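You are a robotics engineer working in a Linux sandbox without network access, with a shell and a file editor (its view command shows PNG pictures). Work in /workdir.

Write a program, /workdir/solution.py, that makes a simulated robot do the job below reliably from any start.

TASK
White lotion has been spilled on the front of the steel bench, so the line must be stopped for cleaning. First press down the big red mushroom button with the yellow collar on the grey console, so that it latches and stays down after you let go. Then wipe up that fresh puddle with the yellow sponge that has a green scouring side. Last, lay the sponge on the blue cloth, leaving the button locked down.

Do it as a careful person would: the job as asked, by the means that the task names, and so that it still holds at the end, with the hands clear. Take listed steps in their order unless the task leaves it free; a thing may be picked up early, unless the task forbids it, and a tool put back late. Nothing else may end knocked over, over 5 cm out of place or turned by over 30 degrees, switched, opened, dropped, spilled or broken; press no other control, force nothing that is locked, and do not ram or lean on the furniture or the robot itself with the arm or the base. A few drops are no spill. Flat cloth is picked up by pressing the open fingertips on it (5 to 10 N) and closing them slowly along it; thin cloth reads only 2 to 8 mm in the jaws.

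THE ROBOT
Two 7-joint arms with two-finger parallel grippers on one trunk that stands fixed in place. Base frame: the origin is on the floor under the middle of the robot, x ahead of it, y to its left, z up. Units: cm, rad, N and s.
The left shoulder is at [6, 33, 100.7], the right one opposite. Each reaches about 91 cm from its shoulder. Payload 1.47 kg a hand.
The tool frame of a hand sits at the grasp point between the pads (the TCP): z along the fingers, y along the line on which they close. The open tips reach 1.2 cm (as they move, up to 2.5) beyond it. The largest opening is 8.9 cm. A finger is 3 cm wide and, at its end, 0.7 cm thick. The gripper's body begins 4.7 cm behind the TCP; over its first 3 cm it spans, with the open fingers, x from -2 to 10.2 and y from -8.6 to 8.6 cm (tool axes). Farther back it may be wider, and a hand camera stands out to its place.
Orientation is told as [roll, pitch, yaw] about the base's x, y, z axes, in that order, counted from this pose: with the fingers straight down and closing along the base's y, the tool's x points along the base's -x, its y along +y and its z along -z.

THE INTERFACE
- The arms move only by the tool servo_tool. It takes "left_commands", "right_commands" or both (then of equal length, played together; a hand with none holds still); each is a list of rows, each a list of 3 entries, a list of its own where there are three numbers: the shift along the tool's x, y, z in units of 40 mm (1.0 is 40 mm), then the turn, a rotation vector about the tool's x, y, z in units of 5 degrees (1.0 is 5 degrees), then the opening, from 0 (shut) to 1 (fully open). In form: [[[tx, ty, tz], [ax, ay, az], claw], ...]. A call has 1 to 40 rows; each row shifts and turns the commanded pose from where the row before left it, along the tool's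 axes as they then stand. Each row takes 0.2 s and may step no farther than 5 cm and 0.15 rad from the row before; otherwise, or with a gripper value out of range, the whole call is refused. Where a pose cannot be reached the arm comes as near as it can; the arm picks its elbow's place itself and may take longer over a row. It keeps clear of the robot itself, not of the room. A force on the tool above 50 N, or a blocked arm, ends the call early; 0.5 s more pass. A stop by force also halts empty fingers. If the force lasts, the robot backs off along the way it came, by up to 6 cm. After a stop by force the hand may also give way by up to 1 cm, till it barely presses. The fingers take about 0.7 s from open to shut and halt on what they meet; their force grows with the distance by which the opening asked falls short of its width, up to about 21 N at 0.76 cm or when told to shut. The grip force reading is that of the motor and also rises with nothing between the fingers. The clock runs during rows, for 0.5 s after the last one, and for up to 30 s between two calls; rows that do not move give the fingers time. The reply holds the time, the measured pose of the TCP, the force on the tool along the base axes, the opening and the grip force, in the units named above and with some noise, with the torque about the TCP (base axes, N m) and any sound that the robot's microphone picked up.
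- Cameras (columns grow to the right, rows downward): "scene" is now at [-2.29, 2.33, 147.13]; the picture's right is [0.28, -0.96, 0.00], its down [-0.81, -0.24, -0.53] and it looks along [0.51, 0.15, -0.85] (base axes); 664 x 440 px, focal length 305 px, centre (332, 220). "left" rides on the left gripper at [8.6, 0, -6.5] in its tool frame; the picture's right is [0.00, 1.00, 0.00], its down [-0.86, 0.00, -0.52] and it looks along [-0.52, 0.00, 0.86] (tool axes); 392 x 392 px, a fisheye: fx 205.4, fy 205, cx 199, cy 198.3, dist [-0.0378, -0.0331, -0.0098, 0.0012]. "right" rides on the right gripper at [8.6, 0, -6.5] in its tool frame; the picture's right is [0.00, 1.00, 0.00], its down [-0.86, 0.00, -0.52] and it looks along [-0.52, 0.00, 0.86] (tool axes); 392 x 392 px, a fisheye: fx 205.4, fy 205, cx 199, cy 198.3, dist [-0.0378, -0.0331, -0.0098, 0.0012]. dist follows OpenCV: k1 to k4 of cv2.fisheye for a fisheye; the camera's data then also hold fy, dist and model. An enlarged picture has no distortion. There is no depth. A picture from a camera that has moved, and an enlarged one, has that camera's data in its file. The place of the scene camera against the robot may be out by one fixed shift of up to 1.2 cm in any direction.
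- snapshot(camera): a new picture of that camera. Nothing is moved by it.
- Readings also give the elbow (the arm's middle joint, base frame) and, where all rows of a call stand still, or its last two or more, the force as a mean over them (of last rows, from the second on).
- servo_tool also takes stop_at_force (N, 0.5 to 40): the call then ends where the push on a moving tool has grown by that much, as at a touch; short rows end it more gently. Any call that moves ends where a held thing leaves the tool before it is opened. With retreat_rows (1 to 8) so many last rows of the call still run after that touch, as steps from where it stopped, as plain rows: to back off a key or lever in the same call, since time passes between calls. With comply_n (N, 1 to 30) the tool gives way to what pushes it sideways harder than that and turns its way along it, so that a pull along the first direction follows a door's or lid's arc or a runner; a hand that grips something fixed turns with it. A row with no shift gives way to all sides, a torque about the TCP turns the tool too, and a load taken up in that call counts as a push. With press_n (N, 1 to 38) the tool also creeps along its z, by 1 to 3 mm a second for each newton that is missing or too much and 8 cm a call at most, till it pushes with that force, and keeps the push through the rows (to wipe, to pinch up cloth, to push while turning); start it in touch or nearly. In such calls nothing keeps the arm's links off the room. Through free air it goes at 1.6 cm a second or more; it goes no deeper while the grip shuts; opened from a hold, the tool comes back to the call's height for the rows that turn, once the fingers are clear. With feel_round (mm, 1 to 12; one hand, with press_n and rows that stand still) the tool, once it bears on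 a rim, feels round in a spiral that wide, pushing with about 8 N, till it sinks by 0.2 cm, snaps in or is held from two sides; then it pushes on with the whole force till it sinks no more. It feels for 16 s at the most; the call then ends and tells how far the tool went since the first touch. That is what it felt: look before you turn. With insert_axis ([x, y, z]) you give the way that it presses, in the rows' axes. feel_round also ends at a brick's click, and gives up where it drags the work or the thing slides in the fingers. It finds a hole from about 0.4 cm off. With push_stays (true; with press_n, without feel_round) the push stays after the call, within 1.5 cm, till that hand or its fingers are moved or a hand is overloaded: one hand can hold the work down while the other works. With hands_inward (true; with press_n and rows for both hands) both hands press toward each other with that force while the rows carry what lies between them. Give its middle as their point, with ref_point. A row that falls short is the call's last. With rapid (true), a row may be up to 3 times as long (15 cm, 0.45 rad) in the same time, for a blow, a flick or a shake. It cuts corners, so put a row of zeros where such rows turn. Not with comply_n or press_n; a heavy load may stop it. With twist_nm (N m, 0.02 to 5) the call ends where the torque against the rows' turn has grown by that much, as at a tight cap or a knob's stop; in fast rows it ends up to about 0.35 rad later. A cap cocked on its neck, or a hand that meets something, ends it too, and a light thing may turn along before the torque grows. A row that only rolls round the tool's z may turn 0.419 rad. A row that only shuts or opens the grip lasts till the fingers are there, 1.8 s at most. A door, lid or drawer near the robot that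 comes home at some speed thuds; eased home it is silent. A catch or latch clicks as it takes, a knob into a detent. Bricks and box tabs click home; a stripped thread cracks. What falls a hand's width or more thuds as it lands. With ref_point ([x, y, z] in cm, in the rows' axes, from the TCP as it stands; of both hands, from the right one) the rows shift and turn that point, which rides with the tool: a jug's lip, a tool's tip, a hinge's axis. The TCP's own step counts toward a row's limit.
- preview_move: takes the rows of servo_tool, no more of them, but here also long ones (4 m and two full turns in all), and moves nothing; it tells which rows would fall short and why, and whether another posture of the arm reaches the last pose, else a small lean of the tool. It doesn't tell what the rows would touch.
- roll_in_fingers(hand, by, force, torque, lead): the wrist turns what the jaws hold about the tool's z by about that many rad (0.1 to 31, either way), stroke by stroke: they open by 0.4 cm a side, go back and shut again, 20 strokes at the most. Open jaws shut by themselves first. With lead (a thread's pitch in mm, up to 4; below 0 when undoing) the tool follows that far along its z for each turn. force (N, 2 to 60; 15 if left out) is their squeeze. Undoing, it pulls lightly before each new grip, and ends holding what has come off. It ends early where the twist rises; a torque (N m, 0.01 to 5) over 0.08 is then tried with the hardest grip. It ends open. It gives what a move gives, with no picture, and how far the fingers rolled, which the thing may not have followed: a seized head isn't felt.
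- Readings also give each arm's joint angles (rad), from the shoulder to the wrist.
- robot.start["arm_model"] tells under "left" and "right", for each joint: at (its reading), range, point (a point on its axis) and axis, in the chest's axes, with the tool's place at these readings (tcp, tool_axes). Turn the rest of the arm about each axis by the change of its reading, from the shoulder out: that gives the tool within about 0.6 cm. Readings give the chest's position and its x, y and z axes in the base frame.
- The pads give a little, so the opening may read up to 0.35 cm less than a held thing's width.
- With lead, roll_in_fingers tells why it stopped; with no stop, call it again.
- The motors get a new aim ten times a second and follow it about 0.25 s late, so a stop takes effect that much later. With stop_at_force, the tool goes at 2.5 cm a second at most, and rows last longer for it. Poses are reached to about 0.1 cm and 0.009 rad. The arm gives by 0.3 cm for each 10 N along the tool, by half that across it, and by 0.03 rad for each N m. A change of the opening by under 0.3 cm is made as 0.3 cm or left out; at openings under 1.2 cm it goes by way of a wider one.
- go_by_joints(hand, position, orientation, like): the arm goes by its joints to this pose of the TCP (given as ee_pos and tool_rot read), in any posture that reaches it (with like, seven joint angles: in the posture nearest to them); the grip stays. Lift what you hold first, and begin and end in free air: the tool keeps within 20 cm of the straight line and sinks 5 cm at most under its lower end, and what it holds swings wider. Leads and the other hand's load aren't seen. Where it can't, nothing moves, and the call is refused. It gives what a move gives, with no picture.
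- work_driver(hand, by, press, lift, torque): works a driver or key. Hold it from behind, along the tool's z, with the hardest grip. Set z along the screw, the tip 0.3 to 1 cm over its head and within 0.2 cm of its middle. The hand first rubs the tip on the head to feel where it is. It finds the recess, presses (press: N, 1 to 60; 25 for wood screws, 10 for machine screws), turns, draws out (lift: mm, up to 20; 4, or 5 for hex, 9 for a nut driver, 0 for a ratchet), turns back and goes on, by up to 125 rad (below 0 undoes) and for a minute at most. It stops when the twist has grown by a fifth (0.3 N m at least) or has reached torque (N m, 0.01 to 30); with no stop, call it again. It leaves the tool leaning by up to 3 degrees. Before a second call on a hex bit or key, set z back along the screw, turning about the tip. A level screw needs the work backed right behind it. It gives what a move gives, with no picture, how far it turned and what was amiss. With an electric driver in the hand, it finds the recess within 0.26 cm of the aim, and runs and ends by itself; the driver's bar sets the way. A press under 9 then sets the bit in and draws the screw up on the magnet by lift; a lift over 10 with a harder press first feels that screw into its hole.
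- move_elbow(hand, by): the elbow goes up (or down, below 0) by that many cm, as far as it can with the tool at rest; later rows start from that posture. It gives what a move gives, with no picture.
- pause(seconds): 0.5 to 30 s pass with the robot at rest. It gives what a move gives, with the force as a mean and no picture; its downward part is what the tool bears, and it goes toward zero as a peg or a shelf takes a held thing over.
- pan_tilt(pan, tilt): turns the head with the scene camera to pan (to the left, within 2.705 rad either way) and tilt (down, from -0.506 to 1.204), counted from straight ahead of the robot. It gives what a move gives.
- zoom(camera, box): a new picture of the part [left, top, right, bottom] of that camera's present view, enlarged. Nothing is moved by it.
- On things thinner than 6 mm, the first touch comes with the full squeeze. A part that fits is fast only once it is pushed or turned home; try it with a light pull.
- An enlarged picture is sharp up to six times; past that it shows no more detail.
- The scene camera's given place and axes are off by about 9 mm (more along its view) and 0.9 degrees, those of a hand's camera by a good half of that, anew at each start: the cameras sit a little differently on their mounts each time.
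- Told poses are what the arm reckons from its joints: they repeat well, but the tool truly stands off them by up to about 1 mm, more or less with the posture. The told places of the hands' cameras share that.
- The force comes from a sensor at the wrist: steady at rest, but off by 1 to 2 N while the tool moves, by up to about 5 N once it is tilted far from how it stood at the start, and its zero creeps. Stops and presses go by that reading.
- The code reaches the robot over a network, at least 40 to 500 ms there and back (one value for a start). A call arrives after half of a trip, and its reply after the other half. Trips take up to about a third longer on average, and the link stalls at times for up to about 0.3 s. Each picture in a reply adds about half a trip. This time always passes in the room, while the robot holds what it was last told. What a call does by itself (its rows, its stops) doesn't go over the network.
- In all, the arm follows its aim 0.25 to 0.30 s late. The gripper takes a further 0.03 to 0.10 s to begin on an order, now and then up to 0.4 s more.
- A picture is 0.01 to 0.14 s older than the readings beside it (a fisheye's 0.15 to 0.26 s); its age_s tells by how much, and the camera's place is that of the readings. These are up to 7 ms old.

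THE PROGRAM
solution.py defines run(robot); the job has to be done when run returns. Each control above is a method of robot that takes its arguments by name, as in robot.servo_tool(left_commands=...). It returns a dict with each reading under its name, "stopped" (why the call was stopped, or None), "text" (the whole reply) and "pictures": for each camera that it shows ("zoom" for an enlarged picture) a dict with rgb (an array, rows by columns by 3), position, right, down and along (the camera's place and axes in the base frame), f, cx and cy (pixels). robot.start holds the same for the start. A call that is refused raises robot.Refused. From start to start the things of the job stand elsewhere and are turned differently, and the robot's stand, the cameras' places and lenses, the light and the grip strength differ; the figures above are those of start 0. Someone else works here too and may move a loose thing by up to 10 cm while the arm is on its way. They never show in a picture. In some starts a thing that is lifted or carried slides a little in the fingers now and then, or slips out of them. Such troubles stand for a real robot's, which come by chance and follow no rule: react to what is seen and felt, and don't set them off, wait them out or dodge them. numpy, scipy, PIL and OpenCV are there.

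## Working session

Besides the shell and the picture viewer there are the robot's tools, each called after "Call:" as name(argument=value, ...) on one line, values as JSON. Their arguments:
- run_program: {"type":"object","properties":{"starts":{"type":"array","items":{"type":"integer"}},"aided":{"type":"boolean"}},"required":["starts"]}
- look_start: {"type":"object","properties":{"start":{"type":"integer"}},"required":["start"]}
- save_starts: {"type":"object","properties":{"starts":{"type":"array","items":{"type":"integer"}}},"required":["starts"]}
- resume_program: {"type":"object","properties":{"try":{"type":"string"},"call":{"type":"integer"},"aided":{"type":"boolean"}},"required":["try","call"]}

Start 0 reads:
t: 0.0
left_ee_pos: [36.7, 13.66, 119.69]
left_tool_rot: [0.0, 0.0, 0.0]
left_ft_force: [0.0, 0.0, 0.0]
left_moment: [0.0, 0.0, 0.0]
left_opening: 8.88
left_grip_force: 0.0
left_joint angles: [0.796, -0.3, -0.178, 1.676, -0.052, 1.763, -2.525]
left_elbow: [4.11, 36.3, 130.2]
right_ee_pos: [36.31, -59.14, 117.75]
right_tool_rot: [0.0, 0.0, 0.0]
right_ft_force: [0.0, 0.0, 0.0]
right_moment: [0.0, 0.0, 0.0]
right_opening: 8.88
right_grip_force: 0.0
right_joint angles: [-0.571, -0.199, -0.119, 1.642, -0.023, 1.696, 2.452]
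right_elbow: [5.1, -33.2, 130.5]
chest position: [-0.01, 0.01, 100.71]
chest axes: [[1.0, -0.0002, 0.0], [0.0002, 1.0, 0.0], [0.0, 0.0, 1.0]]
head pan, tilt: [0.286, 1.007]
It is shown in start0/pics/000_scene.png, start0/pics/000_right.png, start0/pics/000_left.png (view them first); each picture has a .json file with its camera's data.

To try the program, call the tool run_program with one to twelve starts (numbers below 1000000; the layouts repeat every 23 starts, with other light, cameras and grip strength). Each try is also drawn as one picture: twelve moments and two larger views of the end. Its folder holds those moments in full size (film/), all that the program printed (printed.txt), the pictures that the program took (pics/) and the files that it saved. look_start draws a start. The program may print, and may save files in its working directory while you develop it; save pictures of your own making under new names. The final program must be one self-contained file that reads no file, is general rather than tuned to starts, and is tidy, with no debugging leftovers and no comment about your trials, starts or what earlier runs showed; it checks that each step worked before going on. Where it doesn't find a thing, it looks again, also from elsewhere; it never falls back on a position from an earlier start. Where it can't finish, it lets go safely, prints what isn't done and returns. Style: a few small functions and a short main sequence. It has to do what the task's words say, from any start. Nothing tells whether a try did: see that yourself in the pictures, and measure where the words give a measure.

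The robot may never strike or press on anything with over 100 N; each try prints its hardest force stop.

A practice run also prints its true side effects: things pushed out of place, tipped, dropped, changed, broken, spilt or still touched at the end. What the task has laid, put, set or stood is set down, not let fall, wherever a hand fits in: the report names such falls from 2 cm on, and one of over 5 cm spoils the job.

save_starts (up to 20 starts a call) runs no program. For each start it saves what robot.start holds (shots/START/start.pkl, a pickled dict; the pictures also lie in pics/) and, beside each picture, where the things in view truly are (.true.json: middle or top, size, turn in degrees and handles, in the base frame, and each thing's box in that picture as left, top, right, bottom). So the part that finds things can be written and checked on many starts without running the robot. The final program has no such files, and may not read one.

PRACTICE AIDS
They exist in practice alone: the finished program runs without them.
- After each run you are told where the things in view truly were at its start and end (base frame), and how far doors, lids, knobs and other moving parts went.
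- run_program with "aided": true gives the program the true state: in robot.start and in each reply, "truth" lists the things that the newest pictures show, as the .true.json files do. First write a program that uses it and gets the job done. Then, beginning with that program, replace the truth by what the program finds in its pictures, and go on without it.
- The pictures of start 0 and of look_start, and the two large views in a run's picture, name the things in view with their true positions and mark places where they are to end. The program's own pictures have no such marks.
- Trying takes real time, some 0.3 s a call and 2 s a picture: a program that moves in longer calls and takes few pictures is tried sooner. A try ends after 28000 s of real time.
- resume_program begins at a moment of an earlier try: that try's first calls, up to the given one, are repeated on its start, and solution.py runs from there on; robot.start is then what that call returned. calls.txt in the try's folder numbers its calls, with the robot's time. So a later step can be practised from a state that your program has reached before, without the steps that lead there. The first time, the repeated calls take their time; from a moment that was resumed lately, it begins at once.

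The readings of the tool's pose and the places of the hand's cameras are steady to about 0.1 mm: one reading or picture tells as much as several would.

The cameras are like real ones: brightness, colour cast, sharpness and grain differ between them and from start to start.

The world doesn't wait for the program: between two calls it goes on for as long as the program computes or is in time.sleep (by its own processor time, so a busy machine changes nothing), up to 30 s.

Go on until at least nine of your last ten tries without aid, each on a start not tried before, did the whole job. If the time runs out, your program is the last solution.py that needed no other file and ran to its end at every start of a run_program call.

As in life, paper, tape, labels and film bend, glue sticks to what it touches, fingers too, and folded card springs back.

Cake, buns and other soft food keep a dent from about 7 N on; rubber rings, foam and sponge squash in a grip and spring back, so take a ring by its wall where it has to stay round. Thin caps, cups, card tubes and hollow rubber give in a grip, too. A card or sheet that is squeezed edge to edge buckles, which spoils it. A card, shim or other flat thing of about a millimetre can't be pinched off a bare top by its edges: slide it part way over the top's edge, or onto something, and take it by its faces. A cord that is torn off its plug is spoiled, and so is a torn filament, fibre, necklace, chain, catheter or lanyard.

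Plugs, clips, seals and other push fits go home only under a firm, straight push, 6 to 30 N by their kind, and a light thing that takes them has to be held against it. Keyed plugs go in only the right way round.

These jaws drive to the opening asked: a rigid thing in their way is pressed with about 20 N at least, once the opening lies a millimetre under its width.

```bash
cd /workdir; ls -laR . | head -50; cat start0/pics/*.json; nproc; free -g; python3 -V
```

```text
.:
total 16
drwxr-xr-x  4 agent agent 4096 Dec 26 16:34 .
drwxr-xr-x 22 root  root  4096 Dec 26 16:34 ..
drwxr-xr-x  2 agent agent 4096 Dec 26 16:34 pics
drwxr-xr-x  3 agent agent 4096 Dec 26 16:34 start0

./pics:
total 8
drwxr-xr-x 2 agent agent 4096 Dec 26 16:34 .
drwxr-xr-x 4 agent agent 4096 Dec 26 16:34 ..

./start0:
total 12
drwxr-xr-x 3 agent agent 4096 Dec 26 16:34 .
drwxr-xr-x 4 agent agent 4096 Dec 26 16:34 ..
drwxr-xr-x 2 agent agent 4096 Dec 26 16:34 pics

./start0/pics:
total 840
drwxr-xr-x 2 agent agent   4096 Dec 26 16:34 .
drwxr-xr-x 3 agent agent   4096 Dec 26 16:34 ..
-rw-r--r-- 1 agent agent    271 Jan  1  1970 000_left.json
-rw-r--r-- 1 agent agent 233978 Jan  1  1970 000_left.png
-rw-r--r-- 1 agent agent    274 Jan  1  1970 000_right.json
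-rw-r--r-- 1 agent agent 198425 Jan  1  1970 000_right.png
-rw-r--r-- 1 agent agent    194 Jan  1  1970 000_scene.json
-rw-r--r-- 1 agent agent 397572 Jan  1  1970 000_scene.png
{"position": [28.08, 13.66, 126.19], "right": [0.0009, 1.0, -0.0005], "down": [0.8554, -0.0006, 0.518], "along": [0.518, -0.0009, -0.8554], "f": 205.4, "cx": 199.0, "cy": 198.3, "fy": 205.0, "dist": [-0.0378, -0.0331, -0.0098, 0.0012], "model": "fisheye", "age_s": 0.245}{"position": [27.66, -59.11, 124.15], "right": [0.0003, 1.0, -0.0003], "down": [0.8553, -0.0001, 0.5181], "along": [0.5181, -0.0004, -0.8553], "f": 205.4, "cx": 199.0, "cy": 198.3, "fy": 205.0, "dist": [-0.0378, -0.0331, -0.0098, 0.0012], "model": "fisheye", "age_s": 0.183}{"position": [-2.29, 2.33, 147.13], "right": [0.2827, -0.9592, 0.0], "down": [-0.8107, -0.239, -0.5344], "along": [0.5126, 0.1511, -0.8452], "f": 304.9, "cx": 332.0, "cy": 220.0, "age_s": 0.022}2
               total        used        free      shared  buff/cache   available
Mem:               3           0           3           0           0           3
Swap:              0           0           0
Python 3.13.15
```

View /workdir/start0/pics/000_scene.png

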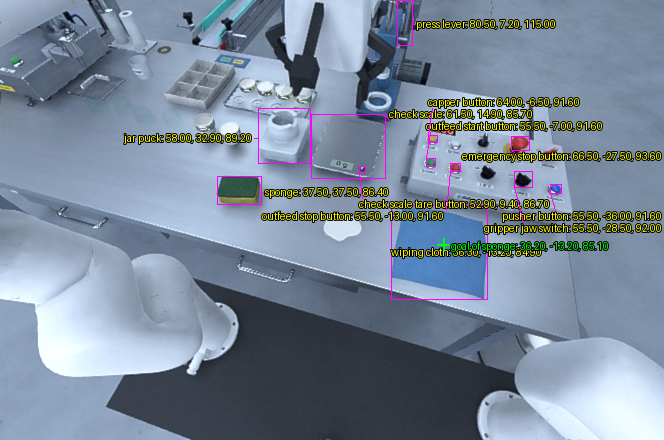

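View /workdir/start0/pics/000_right.png

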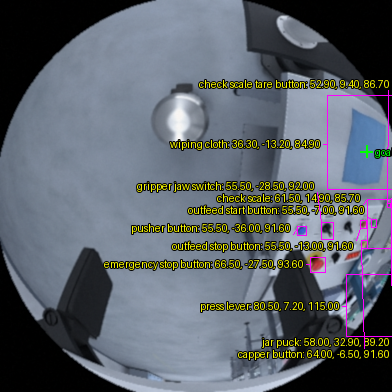

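View /workdir/start0/pics/000_left.png

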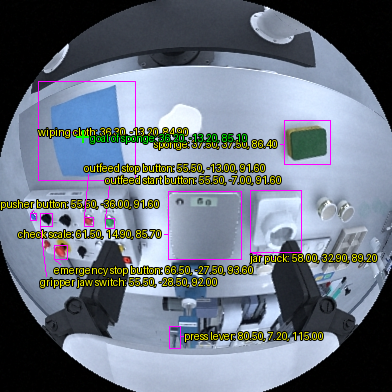

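Call:
save_starts(starts=[0,1,2,3,4,5,6,7,8,9,10,11,12,13,14,15,16,17,18,19])

```text
shots/0: start.pkl, pics/000_scene.true.json, pics/000_right.true.json, pics/000_left.true.json
shots/1: start.pkl, pics/000_scene.true.json, pics/000_right.true.json, pics/000_left.true.json
shots/2: start.pkl, pics/000_scene.true.json, pics/000_right.true.json, pics/000_left.true.json
shots/3: start.pkl, pics/000_scene.true.json, pics/000_right.true.json, pics/000_left.true.json
shots/4: start.pkl, pics/000_scene.true.json, pics/000_right.true.json, pics/000_left.true.json
shots/5: start.pkl, pics/000_scene.true.json, pics/000_right.true.json, pics/000_left.true.json
shots/6: start.pkl, pics/000_scene.true.json, pics/000_right.true.json, pics/000_left.true.json
shots/7: start.pkl, pics/000_scene.true.json, pics/000_right.true.json, pics/000_left.true.json
shots/8: start.pkl, pics/000_scene.true.json, pics/000_right.true.json, pics/000_left.true.json
shots/9: start.pkl, pics/000_scene.true.json, pics/000_right.true.json, pics/000_left.true.json
shots/10: start.pkl, pics/000_scene.true.json, pics/000_right.true.json, pics/000_left.true.json
shots/11: start.pkl, pics/000_scene.true.json, pics/000_right.true.json, pics/000_left.true.json
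shots/12: start.pkl, pics/000_scene.true.json, pics/000_right.true.json, pics/000_left.true.json
shots/13: start.pkl, pics/000_scene.true.json, pics/000_right.true.json, pics/000_left.true.json
shots/14: start.pkl, pics/000_scene.true.json, pics/000_right.true.json, pics/000_left.true.json
shots/15: start.pkl, pics/000_scene.true.json, pics/000_right.true.json, pics/000_left.true.json
shots/16: start.pkl, pics/000_scene.true.json, pics/000_right.true.json, pics/000_left.true.json
shots/17: start.pkl, pics/000_scene.true.json, pics/000_right.true.json, pics/000_left.true.json
shots/18: start.pkl, pics/000_scene.true.json, pics/000_right.true.json, pics/000_left.true.json
shots/19: start.pkl, pics/000_scene.true.json, pics/000_right.true.json, pics/000_left.true.json
```

```bash
cd /workdir; ls shots/0 shots/0/pics; cat shots/0/pics/000_scene.true.json; python3 -c "
import pickle
d=pickle.load(open('shots/0/start.pkl','rb'))
for k,v in d.items():
    if k=='pictures':
        for c,p in v.items(): print(c,{a:(b.shape if a=='rgb' else b) for a,b in p.items()})
    else: print(k,repr(v))
"
```

```text
shots/0:
pics
start.pkl

shots/0/pics:
000_left.json
000_left.png
000_left.true.json
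000_right.json
000_right.png
000_right.true.json
000_scene.json
000_scene.png
000_scene.true.json
{"time_s": 0.0, "things": [{"name": "emergency stop button", "centre": [66.5, -27.5, 93.6], "handles": [[66.5, -27.5, 93.8]], "moves": "slides", "axis": [0.0, 0.0, -1.0], "now": 0.0, "shut_open": [0.0, 0.8], "box": [511, 136, 529, 150]}, {"name": "sponge", "centre": [37.5, 37.5, 86.4], "corners": [[41.5, 33.9, 85.1], [39.3, 42.6, 85.1], [33.5, 41.1, 86.5], [35.7, 32.4, 87.7]], "top_z": 88.0, "box": [217, 176, 261, 204]}, {"name": "wiping cloth", "centre": [36.3, -13.2, 84.9], "corners": [[46.3, -22.5, 84.9], [45.5, -2.8, 85.0], [25.6, -3.5, 85.1], [26.4, -23.2, 84.9]], "top_z": 85.1, "own_corners": [[25.6, -3.5, 85.1], [26.4, -23.2, 84.9], [46.3, -22.5, 84.9], [45.5, -2.8, 85.0]], "lies_open": 1.0, "box": [391, 205, 487, 299]}, {"name": "check scale tare button", "centre": [52.9, 9.4, 86.7], "handles": [[52.9, 9.4, 86.9]], "moves": "slides", "axis": [0.0, 0.0, -1.0], "now": -0.0, "shut_open": [0.0, 0.2], "box": [359, 166, 365, 172]}, {"name": "outfeed start button", "centre": [55.5, -7.0, 91.6], "moves": "slides", "axis": [0.0, 0.0, -1.0], "now": -0.0, "shut_open": [0.0, 0.3], "box": [426, 158, 435, 166]}, {"name": "pusher button", "centre": [55.5, -36.0, 91.6], "moves": "slides", "axis": [0.0, 0.0, -1.0], "now": -0.0, "shut_open": [0.0, 0.3], "box": [550, 184, 561, 193]}, {"name": "check scale", "centre": [61.5, 14.9, 85.7], "size": [17.0, 22.0, 1.8], "yaw": -90.0, "tilt": 0, "foot_top_z": [84.8, 86.6], "box": [311, 114, 385, 178]}, {"name": "jar puck", "centre": [58.0, 32.9, 89.2], "size": [11.1, 14.7, 8.9], "yaw": -87.0, "tilt": 0, "foot_top_z": [84.8, 93.7], "box": [258, 108, 310, 163]}, {"name": "outfeed stop button", "centre": [55.5, -13.0, 91.6], "moves": "slides", "axis":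 [0.0, 0.0, -1.0], "now": -0.0, "shut_open": [0.0, 0.3], "box": [450, 163, 460, 171]}, {"name": "capper button", "centre": [64.0, -6.5, 91.6], "moves": "slides", "axis": [0.0, 0.0, -1.0], "now": -0.0, "shut_open": [0.0, 0.3], "box": [428, 135, 437, 142]}, {"name": "gripper jaw switch", "centre": [55.5, -28.5, 92.0], "handles": [[55.5, -28.5, 92.6]], "moves": "turns", "axis": [0.0, 0.0, -1.0], "pivot": [55.5, -28.5, 90.8], "now": 0.0, "shut_open": [0.0, 90.0], "box": [514, 171, 532, 187]}, {"name": "press lever", "centre": [80.5, 7.2, 115.0], "handles": [[77.7, 7.2, 122.7]], "moves": "turns", "axis": [0.0, -1.0, 0.0], "pivot": [84.0, 7.2, 105.3], "now": -0.0, "shut_open": [0.0, 90.0], "box": [397, 0, 412, 45]}]}stopped None
text 't: 0.0\nleft_ee_pos: [36.7, 13.66, 119.69]\nleft_tool_rot: [0.0, 0.0, 0.0]\nleft_ft_force: [0.0, 0.0, 0.0]\nleft_moment: [0.0, 0.0, 0.0]\nleft_opening: 8.88\nleft_grip_force: 0.0\nleft_joint angles: [0.796, -0.3, -0.178, 1.676, -0.052, 1.763, -2.525]\nleft_elbow: [4.11, 36.3, 130.2]\nright_ee_pos: [36.31, -59.14, 117.75]\nright_tool_rot: [0.0, 0.0, 0.0]\nright_ft_force: [0.0, 0.0, 0.0]\nright_moment: [0.0, 0.0, 0.0]\nright_opening: 8.88\nright_grip_force: 0.0\nright_joint angles: [-0.571, -0.199, -0.119, 1.642, -0.023, 1.696, 2.452]\nright_elbow: [5.1, -33.2, 130.5]\nchest position: [-0.01, 0.01, 100.71]\nchest axes: [[1.0, -0.0002, 0.0], [0.0002, 1.0, 0.0], [0.0, 0.0, 1.0]]\nhead pan, tilt: [0.286, 1.007]'
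t 0.0
left_ee_pos [36.7, 13.66, 119.69]
left_tool_rot [0.0, 0.0, 0.0]
left_ft_force [0.0, 0.0, 0.0]
left_moment [0.0, 0.0, 0.0]
left_opening 8.88
left_grip_force 0.0
left_joint angles [0.796, -0.3, -0.178, 1.676, -0.052, 1.763, -2.525]
left_elbow [4.11, 36.3, 130.2]
right_ee_pos [36.31, -59.14, 117.75]
right_tool_rot [0.0, 0.0, 0.0]
right_ft_force [0.0, 0.0, 0.0]
right_moment [0.0, 0.0, 0.0]
right_opening 8.88
right_grip_force 0.0
right_joint angles [-0.571, -0.199, -0.119, 1.642, -0.023, 1.696, 2.452]
right_elbow [5.1, -33.2, 130.5]
chest position [-0.01, 0.01, 100.71]
chest axes [[1.0, -0.0002, 0.0], [0.0002, 1.0, 0.0], [0.0, 0.0, 1.0]]
head pan, tilt [0.286, 1.007]
scene {'position': array([ -2.29,   2.33, 147.13]), 'right': array([ 0.2827, -0.9592,  0.    ]), 'down': array([-0.8107, -0.239 , -0.5344]), 'along': array([ 0.5126,  0.1511, -0.8452]), 'f': 304.9, 'cx': 332.0, 'cy': 220.0, 'age_s': 0.022, 'rgb': (440, 664, 3)}
right {'position': array([ 27.66, -59.11, 124.15]), 'right': array([ 3.e-04,  1.e+00, -3.e-04]), 'down': array([ 8.553e-01, -1.000e-04,  5.181e-01]), 'along': array([ 5.181e-01, -4.000e-04, -8.553e-01]), 'f': 205.4, 'cx': 199.0, 'cy': 198.3, 'fy': 205.0, 'dist': array([-0.0378, -0.0331, -0.0098,  0.0012]), 'model': 'fisheye', 'age_s': 0.183, 'rgb': (392, 392, 3)}
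left {'position': array([ 28.08,  13.66, 126.19]), 'right': array([ 9.e-04,  1.e+00, -5.e-04]), 'down': array([ 8.554e-01, -6.000e-04,  5.180e-01]), 'along': array([ 0.518 , -0.0009, -0.8554]), 'f': 205.4, 'cx': 199.0, 'cy': 198.3, 'fy': 205.0, 'dist': array([-0.0378, -0.0331, -0.0098,  0.0012]), 'model': 'fisheye', 'age_s': 0.245, 'rgb': (392, 392, 3)}
arm_model {'left': {'at': [0.79674, -0.30055, -0.17715, 1.67464, -0.05306, 1.76296, -2.52497], 'range': [[-3.05433, 3.05433], [-2.02458, 2.05949], [-3.05433, 3.05433], [-0.05236, 3.15905], [-3.05433, 3.05433], [-1.65806, 3.10669], [-3.05433, 3.05433]], 'point': [[6.0, 33.0, 0.0], [6.0, 33.0, 0.0], [-0.06, 39.2, 27.99], [4.05, 36.32, 29.52], [30.5, 18.05, 43.65], [30.5, 18.05, 43.65], [36.7, 13.66, 33.95]], 'axis': [[0.0, 0.0, -1.0], [0.715, 0.6991, 0.0], [0.207, -0.2117, -0.9552], [0.5861, 0.8085, -0.0522], [-0.8006, 0.5681, -0.1908], [0.5787, 0.8155, -0.0001], [0.0002, 0.0, 1.0]], 'slides': [False, False, False, False, False, False, False], 'tcp': [36.69, 13.66, 18.97], 'tool_axes': [[-1.0, 0.0005, 0.0002], [0.0005, 1.0, 0.0], [-0.0002, 0.0, -1.0]]}, 'right': {'at': [-0.57055, -0.19809, -0.11833, 1.64201, -0.02339, 1.69629, 2.45201], 'range': [[-3.05433, 3.05433], [-2.02458, 2.05949], [-3.05433, 3.05433], [-0.05236, 3.15905], [-3.05433, 3.05433], [-1.65806, 3.10669], [-3.05433, 3.05433]], 'point': [[6.0, -33.0, 0.0], [6.0, -33.0, 0.0], [1.15, -29.89, 28.73], [5.11, -33.17, 29.75], [30.47, -54.31, 41.73], [30.47, -54.31, 41.73], [36.33, -59.14, 32.03]], 'axis': [[0.0, 0.0, 1.0], [0.5401, 0.8416, 0.0], [-0.1656, 0.1063, 0.9804], [0.6338, 0.7732, 0.0232], [0.7654, -0.6312, 0.1252], [0.6362, 0.7715, 0.0], [0.0, 0.0, -1.0]], 'slides': [False, False, False, False, False, False, False], 'tcp': [36.33, -59.15, 17.05], 'tool_axes':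 [[-1.0, 0.0, 0.0], [0.0, 1.0, 0.0], [0.0, 0.0, -1.0]]}}
```

Call:
save_starts(starts=[20,21,22,23,24,25,26,27,28,29,30,31,32,33,34,35,36,37,38,39])

```text
shots/20: start.pkl, pics/000_scene.true.json, pics/000_right.true.json, pics/000_left.true.json
shots/21: start.pkl, pics/000_scene.true.json, pics/000_right.true.json, pics/000_left.true.json
shots/22: start.pkl, pics/000_scene.true.json, pics/000_right.true.json, pics/000_left.true.json
shots/23: start.pkl, pics/000_scene.true.json, pics/000_right.true.json, pics/000_left.true.json
shots/24: start.pkl, pics/000_scene.true.json, pics/000_right.true.json, pics/000_left.true.json
shots/25: start.pkl, pics/000_scene.true.json, pics/000_right.true.json, pics/000_left.true.json
shots/26: start.pkl, pics/000_scene.true.json, pics/000_right.true.json, pics/000_left.true.json
shots/27: start.pkl, pics/000_scene.true.json, pics/000_right.true.json, pics/000_left.true.json
shots/28: start.pkl, pics/000_scene.true.json, pics/000_right.true.json, pics/000_left.true.json
shots/29: start.pkl, pics/000_scene.true.json, pics/000_right.true.json, pics/000_left.true.json
shots/30: start.pkl, pics/000_scene.true.json, pics/000_right.true.json, pics/000_left.true.json
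shots/31: start.pkl, pics/000_scene.true.json, pics/000_right.true.json, pics/000_left.true.json
shots/32: start.pkl, pics/000_scene.true.json, pics/000_right.true.json, pics/000_left.true.json
shots/33: start.pkl, pics/000_scene.true.json, pics/000_right.true.json, pics/000_left.true.json
shots/34: start.pkl, pics/000_scene.true.json, pics/000_right.true.json, pics/000_left.true.json
shots/35: start.pkl, pics/000_scene.true.json, pics/000_right.true.json, pics/000_left.true.json
shots/36: start.pkl, pics/000_scene.true.json, pics/000_right.true.json, pics/000_left.true.json
shots/37: start.pkl, pics/000_scene.true.json, pics/000_right.true.json, pics/000_left.true.json
shots/38: start.pkl, pics/000_scene.true.json, pics/000_right.true.json, pics/000_left.true.json
shots/39: start.pkl, pics/000_scene.true.json, pics/000_right.true.json, pics/000_left.true.json
```

```bash
cd /workdir; mkdir -p dev; cat > dev/summ.py <<'E'
import pickle,json,numpy as np
from PIL import Image, ImageDraw
for s in range(40):
    d=pickle.load(open(f'shots/{s}/start.pkl','rb'))
    T={}
    for c in ['scene','left','right']:
        for t in json.load(open(f'shots/{s}/pics/000_{c}.true.json'))['things']: T[t['name']]=t
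    g=lambda n:T[n]['centre'] if n in T else None
    print(s,'btn',g('emergency stop button'),'sp',g('sponge'),'cl',g('wiping cloth'),'scale',g('check scale'),'L',d['left_ee_pos'],d['left_tool_rot'],'R',d['right_ee_pos'],d['head pan, tilt'], list(d['pictures']))
for k in range(2):
    W=Image.new('RGB',(664*3,440*4))
    for i in range(12):
        s=k*12+i
        d=pickle.load(open(f'shots/{s}/start.pkl','rb'))
        im=Image.fromarray(d['pictures']['scene']['rgb']); ImageDraw.Draw(im).text((5,5),str(s),fill='red')
        W.paste(im,(664*(i%3),440*(i//3)))
    W.save(f'dev/m{k}.png')
E
python3 dev/summ.py
```

```text
0 btn [66.5, -27.5, 93.6] sp [37.5, 37.5, 86.4] cl [36.3, -13.2, 84.9] scale [61.5, 14.9, 85.7] L [36.7, 13.66, 119.69] [0.0, 0.0, 0.0] R [36.31, -59.14, 117.75] [0.286, 1.007] ['scene', 'right', 'left']
1 btn [66.5, -32.5, 93.6] sp [27.4, 29.5, 86.4] cl [36.3, -18.2, 84.9] scale [61.5, 19.2, 85.7] L [37.87, 10.05, 114.19] [0.002, 0.0, 0.0] R [32.46, -62.93, 118.22] [0.01, 1.033] ['scene', 'right', 'left']
2 btn [66.5, -32.5, 93.6] sp [30.0, 33.0, 86.4] cl [36.3, -18.2, 84.9] scale [61.5, 17.3, 85.7] L [36.17, 15.09, 112.25] [-0.002, 0.0, 0.0] R [33.17, -62.43, 116.19] [0.239, 0.855] ['scene', 'right', 'left']
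3 btn [66.5, -22.5, 93.6] sp [28.9, 41.9, 86.4] cl [36.3, -8.2, 84.9] scale [61.5, 18.4, 85.7] L [35.18, 17.22, 114.64] [0.002, 0.001, 0.0] R [37.22, -12.03, 119.22] [0.332, 1.145] ['scene', 'right', 'left']
4 btn [71.5, -27.5, 93.6] sp [42.7, 23.9, 86.4] cl [41.3, -13.2, 84.9] scale None L [37.48, 11.38, 120.19] [0.0, 0.0, 0.0] R [34.33, -61.32, 115.91] [0.241, 0.967] ['scene', 'right', 'left']
5 btn [66.5, -27.5, 93.6] sp [26.2, 36.1, 86.4] cl [36.3, -13.2, 84.9] scale [64.4, 9.5, 85.7] L [36.67, 13.79, 115.89] [-0.002, -0.002, 0.0] R [36.24, -59.28, 111.94] [0.024, 1.014] ['scene', 'right', 'left']
6 btn [66.5, -22.5, 93.6] sp [35.0, 35.8, 86.4] cl [36.3, -8.2, 84.9] scale [61.5, 22.7, 85.7] L [34.71, 18.15, 119.14] [0.0, 0.0, 0.0] R [37.32, -11.77, 120.94] [0.147, 1.075] ['scene', 'right', 'left']
7 btn [66.5, -27.5, 93.6] sp [42.4, 37.8, 86.4] cl [36.3, -13.2, 84.9] scale [61.5, 25.6, 85.7] L [36.93, 13.13, 118.39] [0.0, 0.0, 0.0] R [36.35, -59.19, 119.43] [0.122, 0.84] ['scene', 'right', 'left']
8 btn [66.5, -27.5, 93.6] sp [38.3, 23.3, 86.4] cl [36.3, -13.2, 84.9] scale [61.5, 22.2, 85.7] L [35.42, 16.83, 113.31] [0.002, 0.0, -0.002] R [34.11, -61.51, 115.04] [-0.026, 0.859] ['scene', 'right', 'left']
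9 btn [71.5, -27.5, 93.6] sp [42.0, 37.2, 86.4] cl [41.3, -13.2, 84.9] scale [69.5, 9.5, 85.7] L [34.52, 18.45, 111.96] [0.0, -0.002, 0.0] R [36.21, -59.31, 116.54] [-0.005, 0.775] ['scene', 'right', 'left']
10 btn [66.5, -32.5, 93.6] sp [36.0, 25.7, 86.4] cl [36.3, -18.2, 84.9] scale [61.5, 18.7, 85.7] L [36.99, 12.7, 114.87] [0.003, 0.0, -0.002] R [32.03, -63.44, 112.27] [0.127, 1.077] ['scene', 'right', 'left']
11 btn [66.5, -22.5, 93.6] sp [41.1, 34.7, 86.4] cl [36.3, -8.2, 84.9] scale [61.5, 23.9, 85.7] L [33.54, 20.23, 117.94] [0.0, 0.0, 0.0] R [38.03, -57.04, 111.62] [-0.052, 1.011] ['scene', 'right', 'left']
12 btn [71.5, -27.5, 93.6] sp [33.1, 35.6, 86.4] cl [41.3, -13.2, 84.9] scale [66.5, 13.6, 85.7] L [41.17, 21.16, 112.7] [0.0, 0.0, 0.0] R [36.07, -59.5, 118.28] [0.271, 1.037] ['scene', 'right', 'left']
13 btn [71.5, -27.5, 93.6] sp [34.7, 38.7, 86.4] cl [41.3, -13.2, 84.9] scale [66.5, 18.5, 85.7] L [39.75, 23.72, 110.28] [0.0, 0.002, 0.0] R [45.22, -66.54, 107.99] [0.19, 1.018] ['scene', 'right', 'left']
14 btn [66.5, -27.5, 93.6] sp [43.0, 33.9, 86.4] cl [36.3, -13.2, 84.9] scale [61.5, 21.0, 85.7] L [37.0, 12.91, 115.04] [0.0, 0.0, 0.0] R [35.75, -59.81, 112.15] [0.044, 1.059] ['scene', 'right', 'left']
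15 btn [66.5, -27.5, 93.6] sp [42.1, 38.7, 86.4] cl [36.3, -13.2, 84.9] scale [61.5, 16.0, 85.7] L [34.58, 18.35, 118.17] [0.002, 0.002, 0.0] R [45.28, -66.46, 108.02] [-0.014, 0.97] ['scene', 'right', 'left']
16 btn [66.5, -22.5, 93.6] sp [37.5, 31.7, 86.4] cl [36.3, -8.2, 84.9] scale [61.5, 18.3, 85.7] L [39.98, 23.34, 113.9] [0.002, 0.002, 0.0] R [46.84, -64.67, 117.16] [0.079, 0.827] ['scene', 'right', 'left']
17 btn [66.5, -27.5, 93.6] sp [30.5, 26.2, 86.4] cl [36.3, -13.2, 84.9] scale [61.5, 14.3, 85.7] L [36.01, 15.4, 115.64] [0.0, -0.002, -0.002] R [34.57, -61.04, 114.83] [0.293, 1.004] ['scene', 'right', 'left']
18 btn [71.5, -32.5, 93.6] sp [46.2, 30.4, 86.4] cl [41.3, -18.2, 84.9] scale [66.5, 18.3, 85.7] L [36.48, 14.41, 114.76] [0.0, 0.0, 0.0] R [33.11, -62.45, 114.58] [-0.131, 0.826] ['scene', 'right', 'left']
19 btn [71.5, -22.5, 93.6] sp [34.3, 37.7, 86.4] cl [41.3, -8.2, 84.9] scale None L [33.42, 20.4, 117.22] [0.002, -0.001, 0.0] R [38.3, -56.66, 115.0] [0.042, 0.805] ['scene', 'right', 'left']
20 btn [66.5, -22.5, 93.6] sp [37.5, 35.6, 86.4] cl [36.3, -8.2, 84.9] scale [61.5, 25.9, 85.7] L [33.81, 19.8, 114.16] [0.002, 0.002, 0.0] R [38.19, -56.83, 108.0] [0.311, 0.899] ['scene', 'right', 'left']
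21 btn [71.5, -32.5, 93.6] sp [33.6, 24.9, 86.4] cl [41.3, -18.2, 84.9] scale [66.5, 13.5, 85.7] L [37.68, 10.78, 112.72] [0.002, -0.002, 0.0] R [32.04, -63.39, 115.08] [-0.18, 0.813] ['scene', 'right', 'left']
22 btn [66.5, -27.5, 93.6] sp [27.7, 40.1, 86.4] cl [36.3, -13.2, 84.9] scale [57.4, 9.5, 85.7] L [34.04, 19.4, 120.74] [0.0, 0.002, -0.002] R [45.69, -65.97, 108.02] [0.194, 1.124] ['scene', 'right', 'left']
23 btn [66.5, -27.5, 93.6] sp [37.5, 37.5, 86.4] cl [36.3, -13.2, 84.9] scale [61.5, 14.9, 85.7] L [34.19, 19.18, 118.86] [-0.002, 0.0, 0.0] R [36.34, -59.13, 110.35] [0.208, 0.874] ['scene', 'right', 'left']
24 btn [66.5, -32.5, 93.6] sp [27.4, 29.5, 86.4] cl [36.3, -18.2, 84.9] scale [61.5, 19.2, 85.7] L [38.05, 9.2, 111.56] [0.002, -0.002, 0.0] R [32.53, -63.04, 116.89] [0.141, 0.777] ['scene', 'right', 'left']
25 btn [66.5, -32.5, 93.6] sp [30.0, 33.0, 86.4] cl [36.3, -18.2, 84.9] scale [61.5, 17.3, 85.7] L [37.83, 10.05, 116.56] [0.0, 0.0, 0.0] R [33.19, -62.41, 111.43] [0.082, 1.016] ['scene', 'right', 'left']
26 btn [66.5, -22.5, 93.6] sp [28.9, 41.9, 86.4] cl [36.3, -8.2, 84.9] scale [61.5, 18.4, 85.7] L [34.42, 18.66, 114.99] [0.0, 0.0, 0.002] R [39.18, -55.49, 119.14] [0.267, 0.906] ['scene', 'right', 'left']
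27 btn [71.5, -27.5, 93.6] sp [42.7, 23.9, 86.4] cl [41.3, -13.2, 84.9] scale [66.5, 19.3, 85.7] L [35.43, 16.64, 113.1] [0.0, 0.0, 0.0] R [34.3, -61.28, 110.32] [0.264, 0.977] ['scene', 'right', 'left']
28 btn [66.5, -27.5, 93.6] sp [26.2, 36.1, 86.4] cl [36.3, -13.2, 84.9] scale [64.4, 9.5, 85.7] L [36.35, 14.48, 110.47] [0.0, 0.0, 0.0] R [36.17, -59.31, 117.53] [0.052, 0.88] ['scene', 'right', 'left']
29 btn [66.5, -22.5, 93.6] sp [35.0, 35.8, 86.4] cl [36.3, -8.2, 84.9] scale [61.5, 22.7, 85.7] L [35.35, 16.83, 111.79] [0.0, -0.002, -0.002] R [38.24, -56.77, 107.98] [0.182, 1.04] ['scene', 'right', 'left']
30 btn [66.5, -27.5, 93.6] sp [42.4, 37.8, 86.4] cl [36.3, -13.2, 84.9] scale [61.5, 25.6, 85.7] L [36.51, 14.21, 111.58] [0.0, 0.0, 0.0] R [36.38, -59.04, 115.3] [0.133, 0.88] ['scene', 'right', 'left']
31 btn [66.5, -27.5, 93.6] sp [38.3, 23.3, 86.4] cl [36.3, -13.2, 84.9] scale [61.5, 22.2, 85.7] L [35.52, 16.5, 114.11] [0.0, 0.0, 0.0] R [34.08, -61.55, 113.62] [-0.024, 1.002] ['scene', 'right', 'left']
32 btn [71.5, -27.5, 93.6] sp [42.0, 37.2, 86.4] cl [41.3, -13.2, 84.9] scale [69.5, 9.5, 85.7] L [36.88, 13.15, 109.99] [0.0, 0.0, -0.002] R [36.11, -59.28, 114.73] [0.021, 0.773] ['scene', 'right', 'left']
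33 btn [66.5, -32.5, 93.6] sp [36.0, 25.7, 86.4] cl [36.3, -18.2, 84.9] scale [61.5, 18.7, 85.7] L [37.56, 11.0, 119.61] [0.0, 0.002, 0.0] R [31.97, -63.5, 114.09] [-0.08, 0.981] ['scene', 'right', 'left']
34 btn [66.5, -22.5, 93.6] sp [41.1, 34.7, 86.4] cl [36.3, -8.2, 84.9] scale [61.5, 23.9, 85.7] L [35.7, 15.96, 116.0] [0.0, 0.0, -0.002] R [47.24, -64.03, 115.14] [0.18, 1.051] ['scene', 'right', 'left']
35 btn [71.5, -27.5, 93.6] sp [33.1, 35.6, 86.4] cl [41.3, -13.2, 84.9] scale [66.5, 13.6, 85.7] L [40.69, 22.0, 112.13] [0.002, 0.002, -0.005] R [36.01, -59.52, 114.03] [0.127, 1.051] ['scene', 'right', 'left']
36 btn [71.5, -27.5, 93.6] sp [34.7, 38.7, 86.4] cl [41.3, -13.2, 84.9] scale [66.5, 18.5, 85.7] L [36.14, 15.23, 112.91] [0.0, -0.002, 0.0] R [45.3, -66.51, 107.97] [0.286, 1.124] ['scene', 'right', 'left']
37 btn [66.5, -27.5, 93.6] sp [43.0, 33.9, 86.4] cl [36.3, -13.2, 84.9] scale [61.5, 21.0, 85.7] L [36.68, 13.68, 112.6] [0.0, 0.0, 0.0] R [35.76, -59.84, 114.1] [-0.042, 1.018] ['scene', 'right', 'left']
38 btn [66.5, -27.5, 93.6] sp [42.1, 38.7, 86.4] cl [36.3, -13.2, 84.9] scale [61.5, 16.0, 85.7] L [35.68, 16.08, 119.19] [0.0, 0.0, -0.002] R [45.25, -66.44, 108.0] [0.089, 1.068] ['scene', 'right', 'left']
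39 btn [66.5, -22.5, 93.6] sp [37.5, 31.7, 86.4] cl [36.3, -8.2, 84.9] scale [61.5, 18.3, 85.7] L [35.11, 17.33, 113.95] [0.0, 0.0, 0.0] R [46.82, -64.65, 111.93] [0.166, 1.103] ['scene', 'right', 'left']
```

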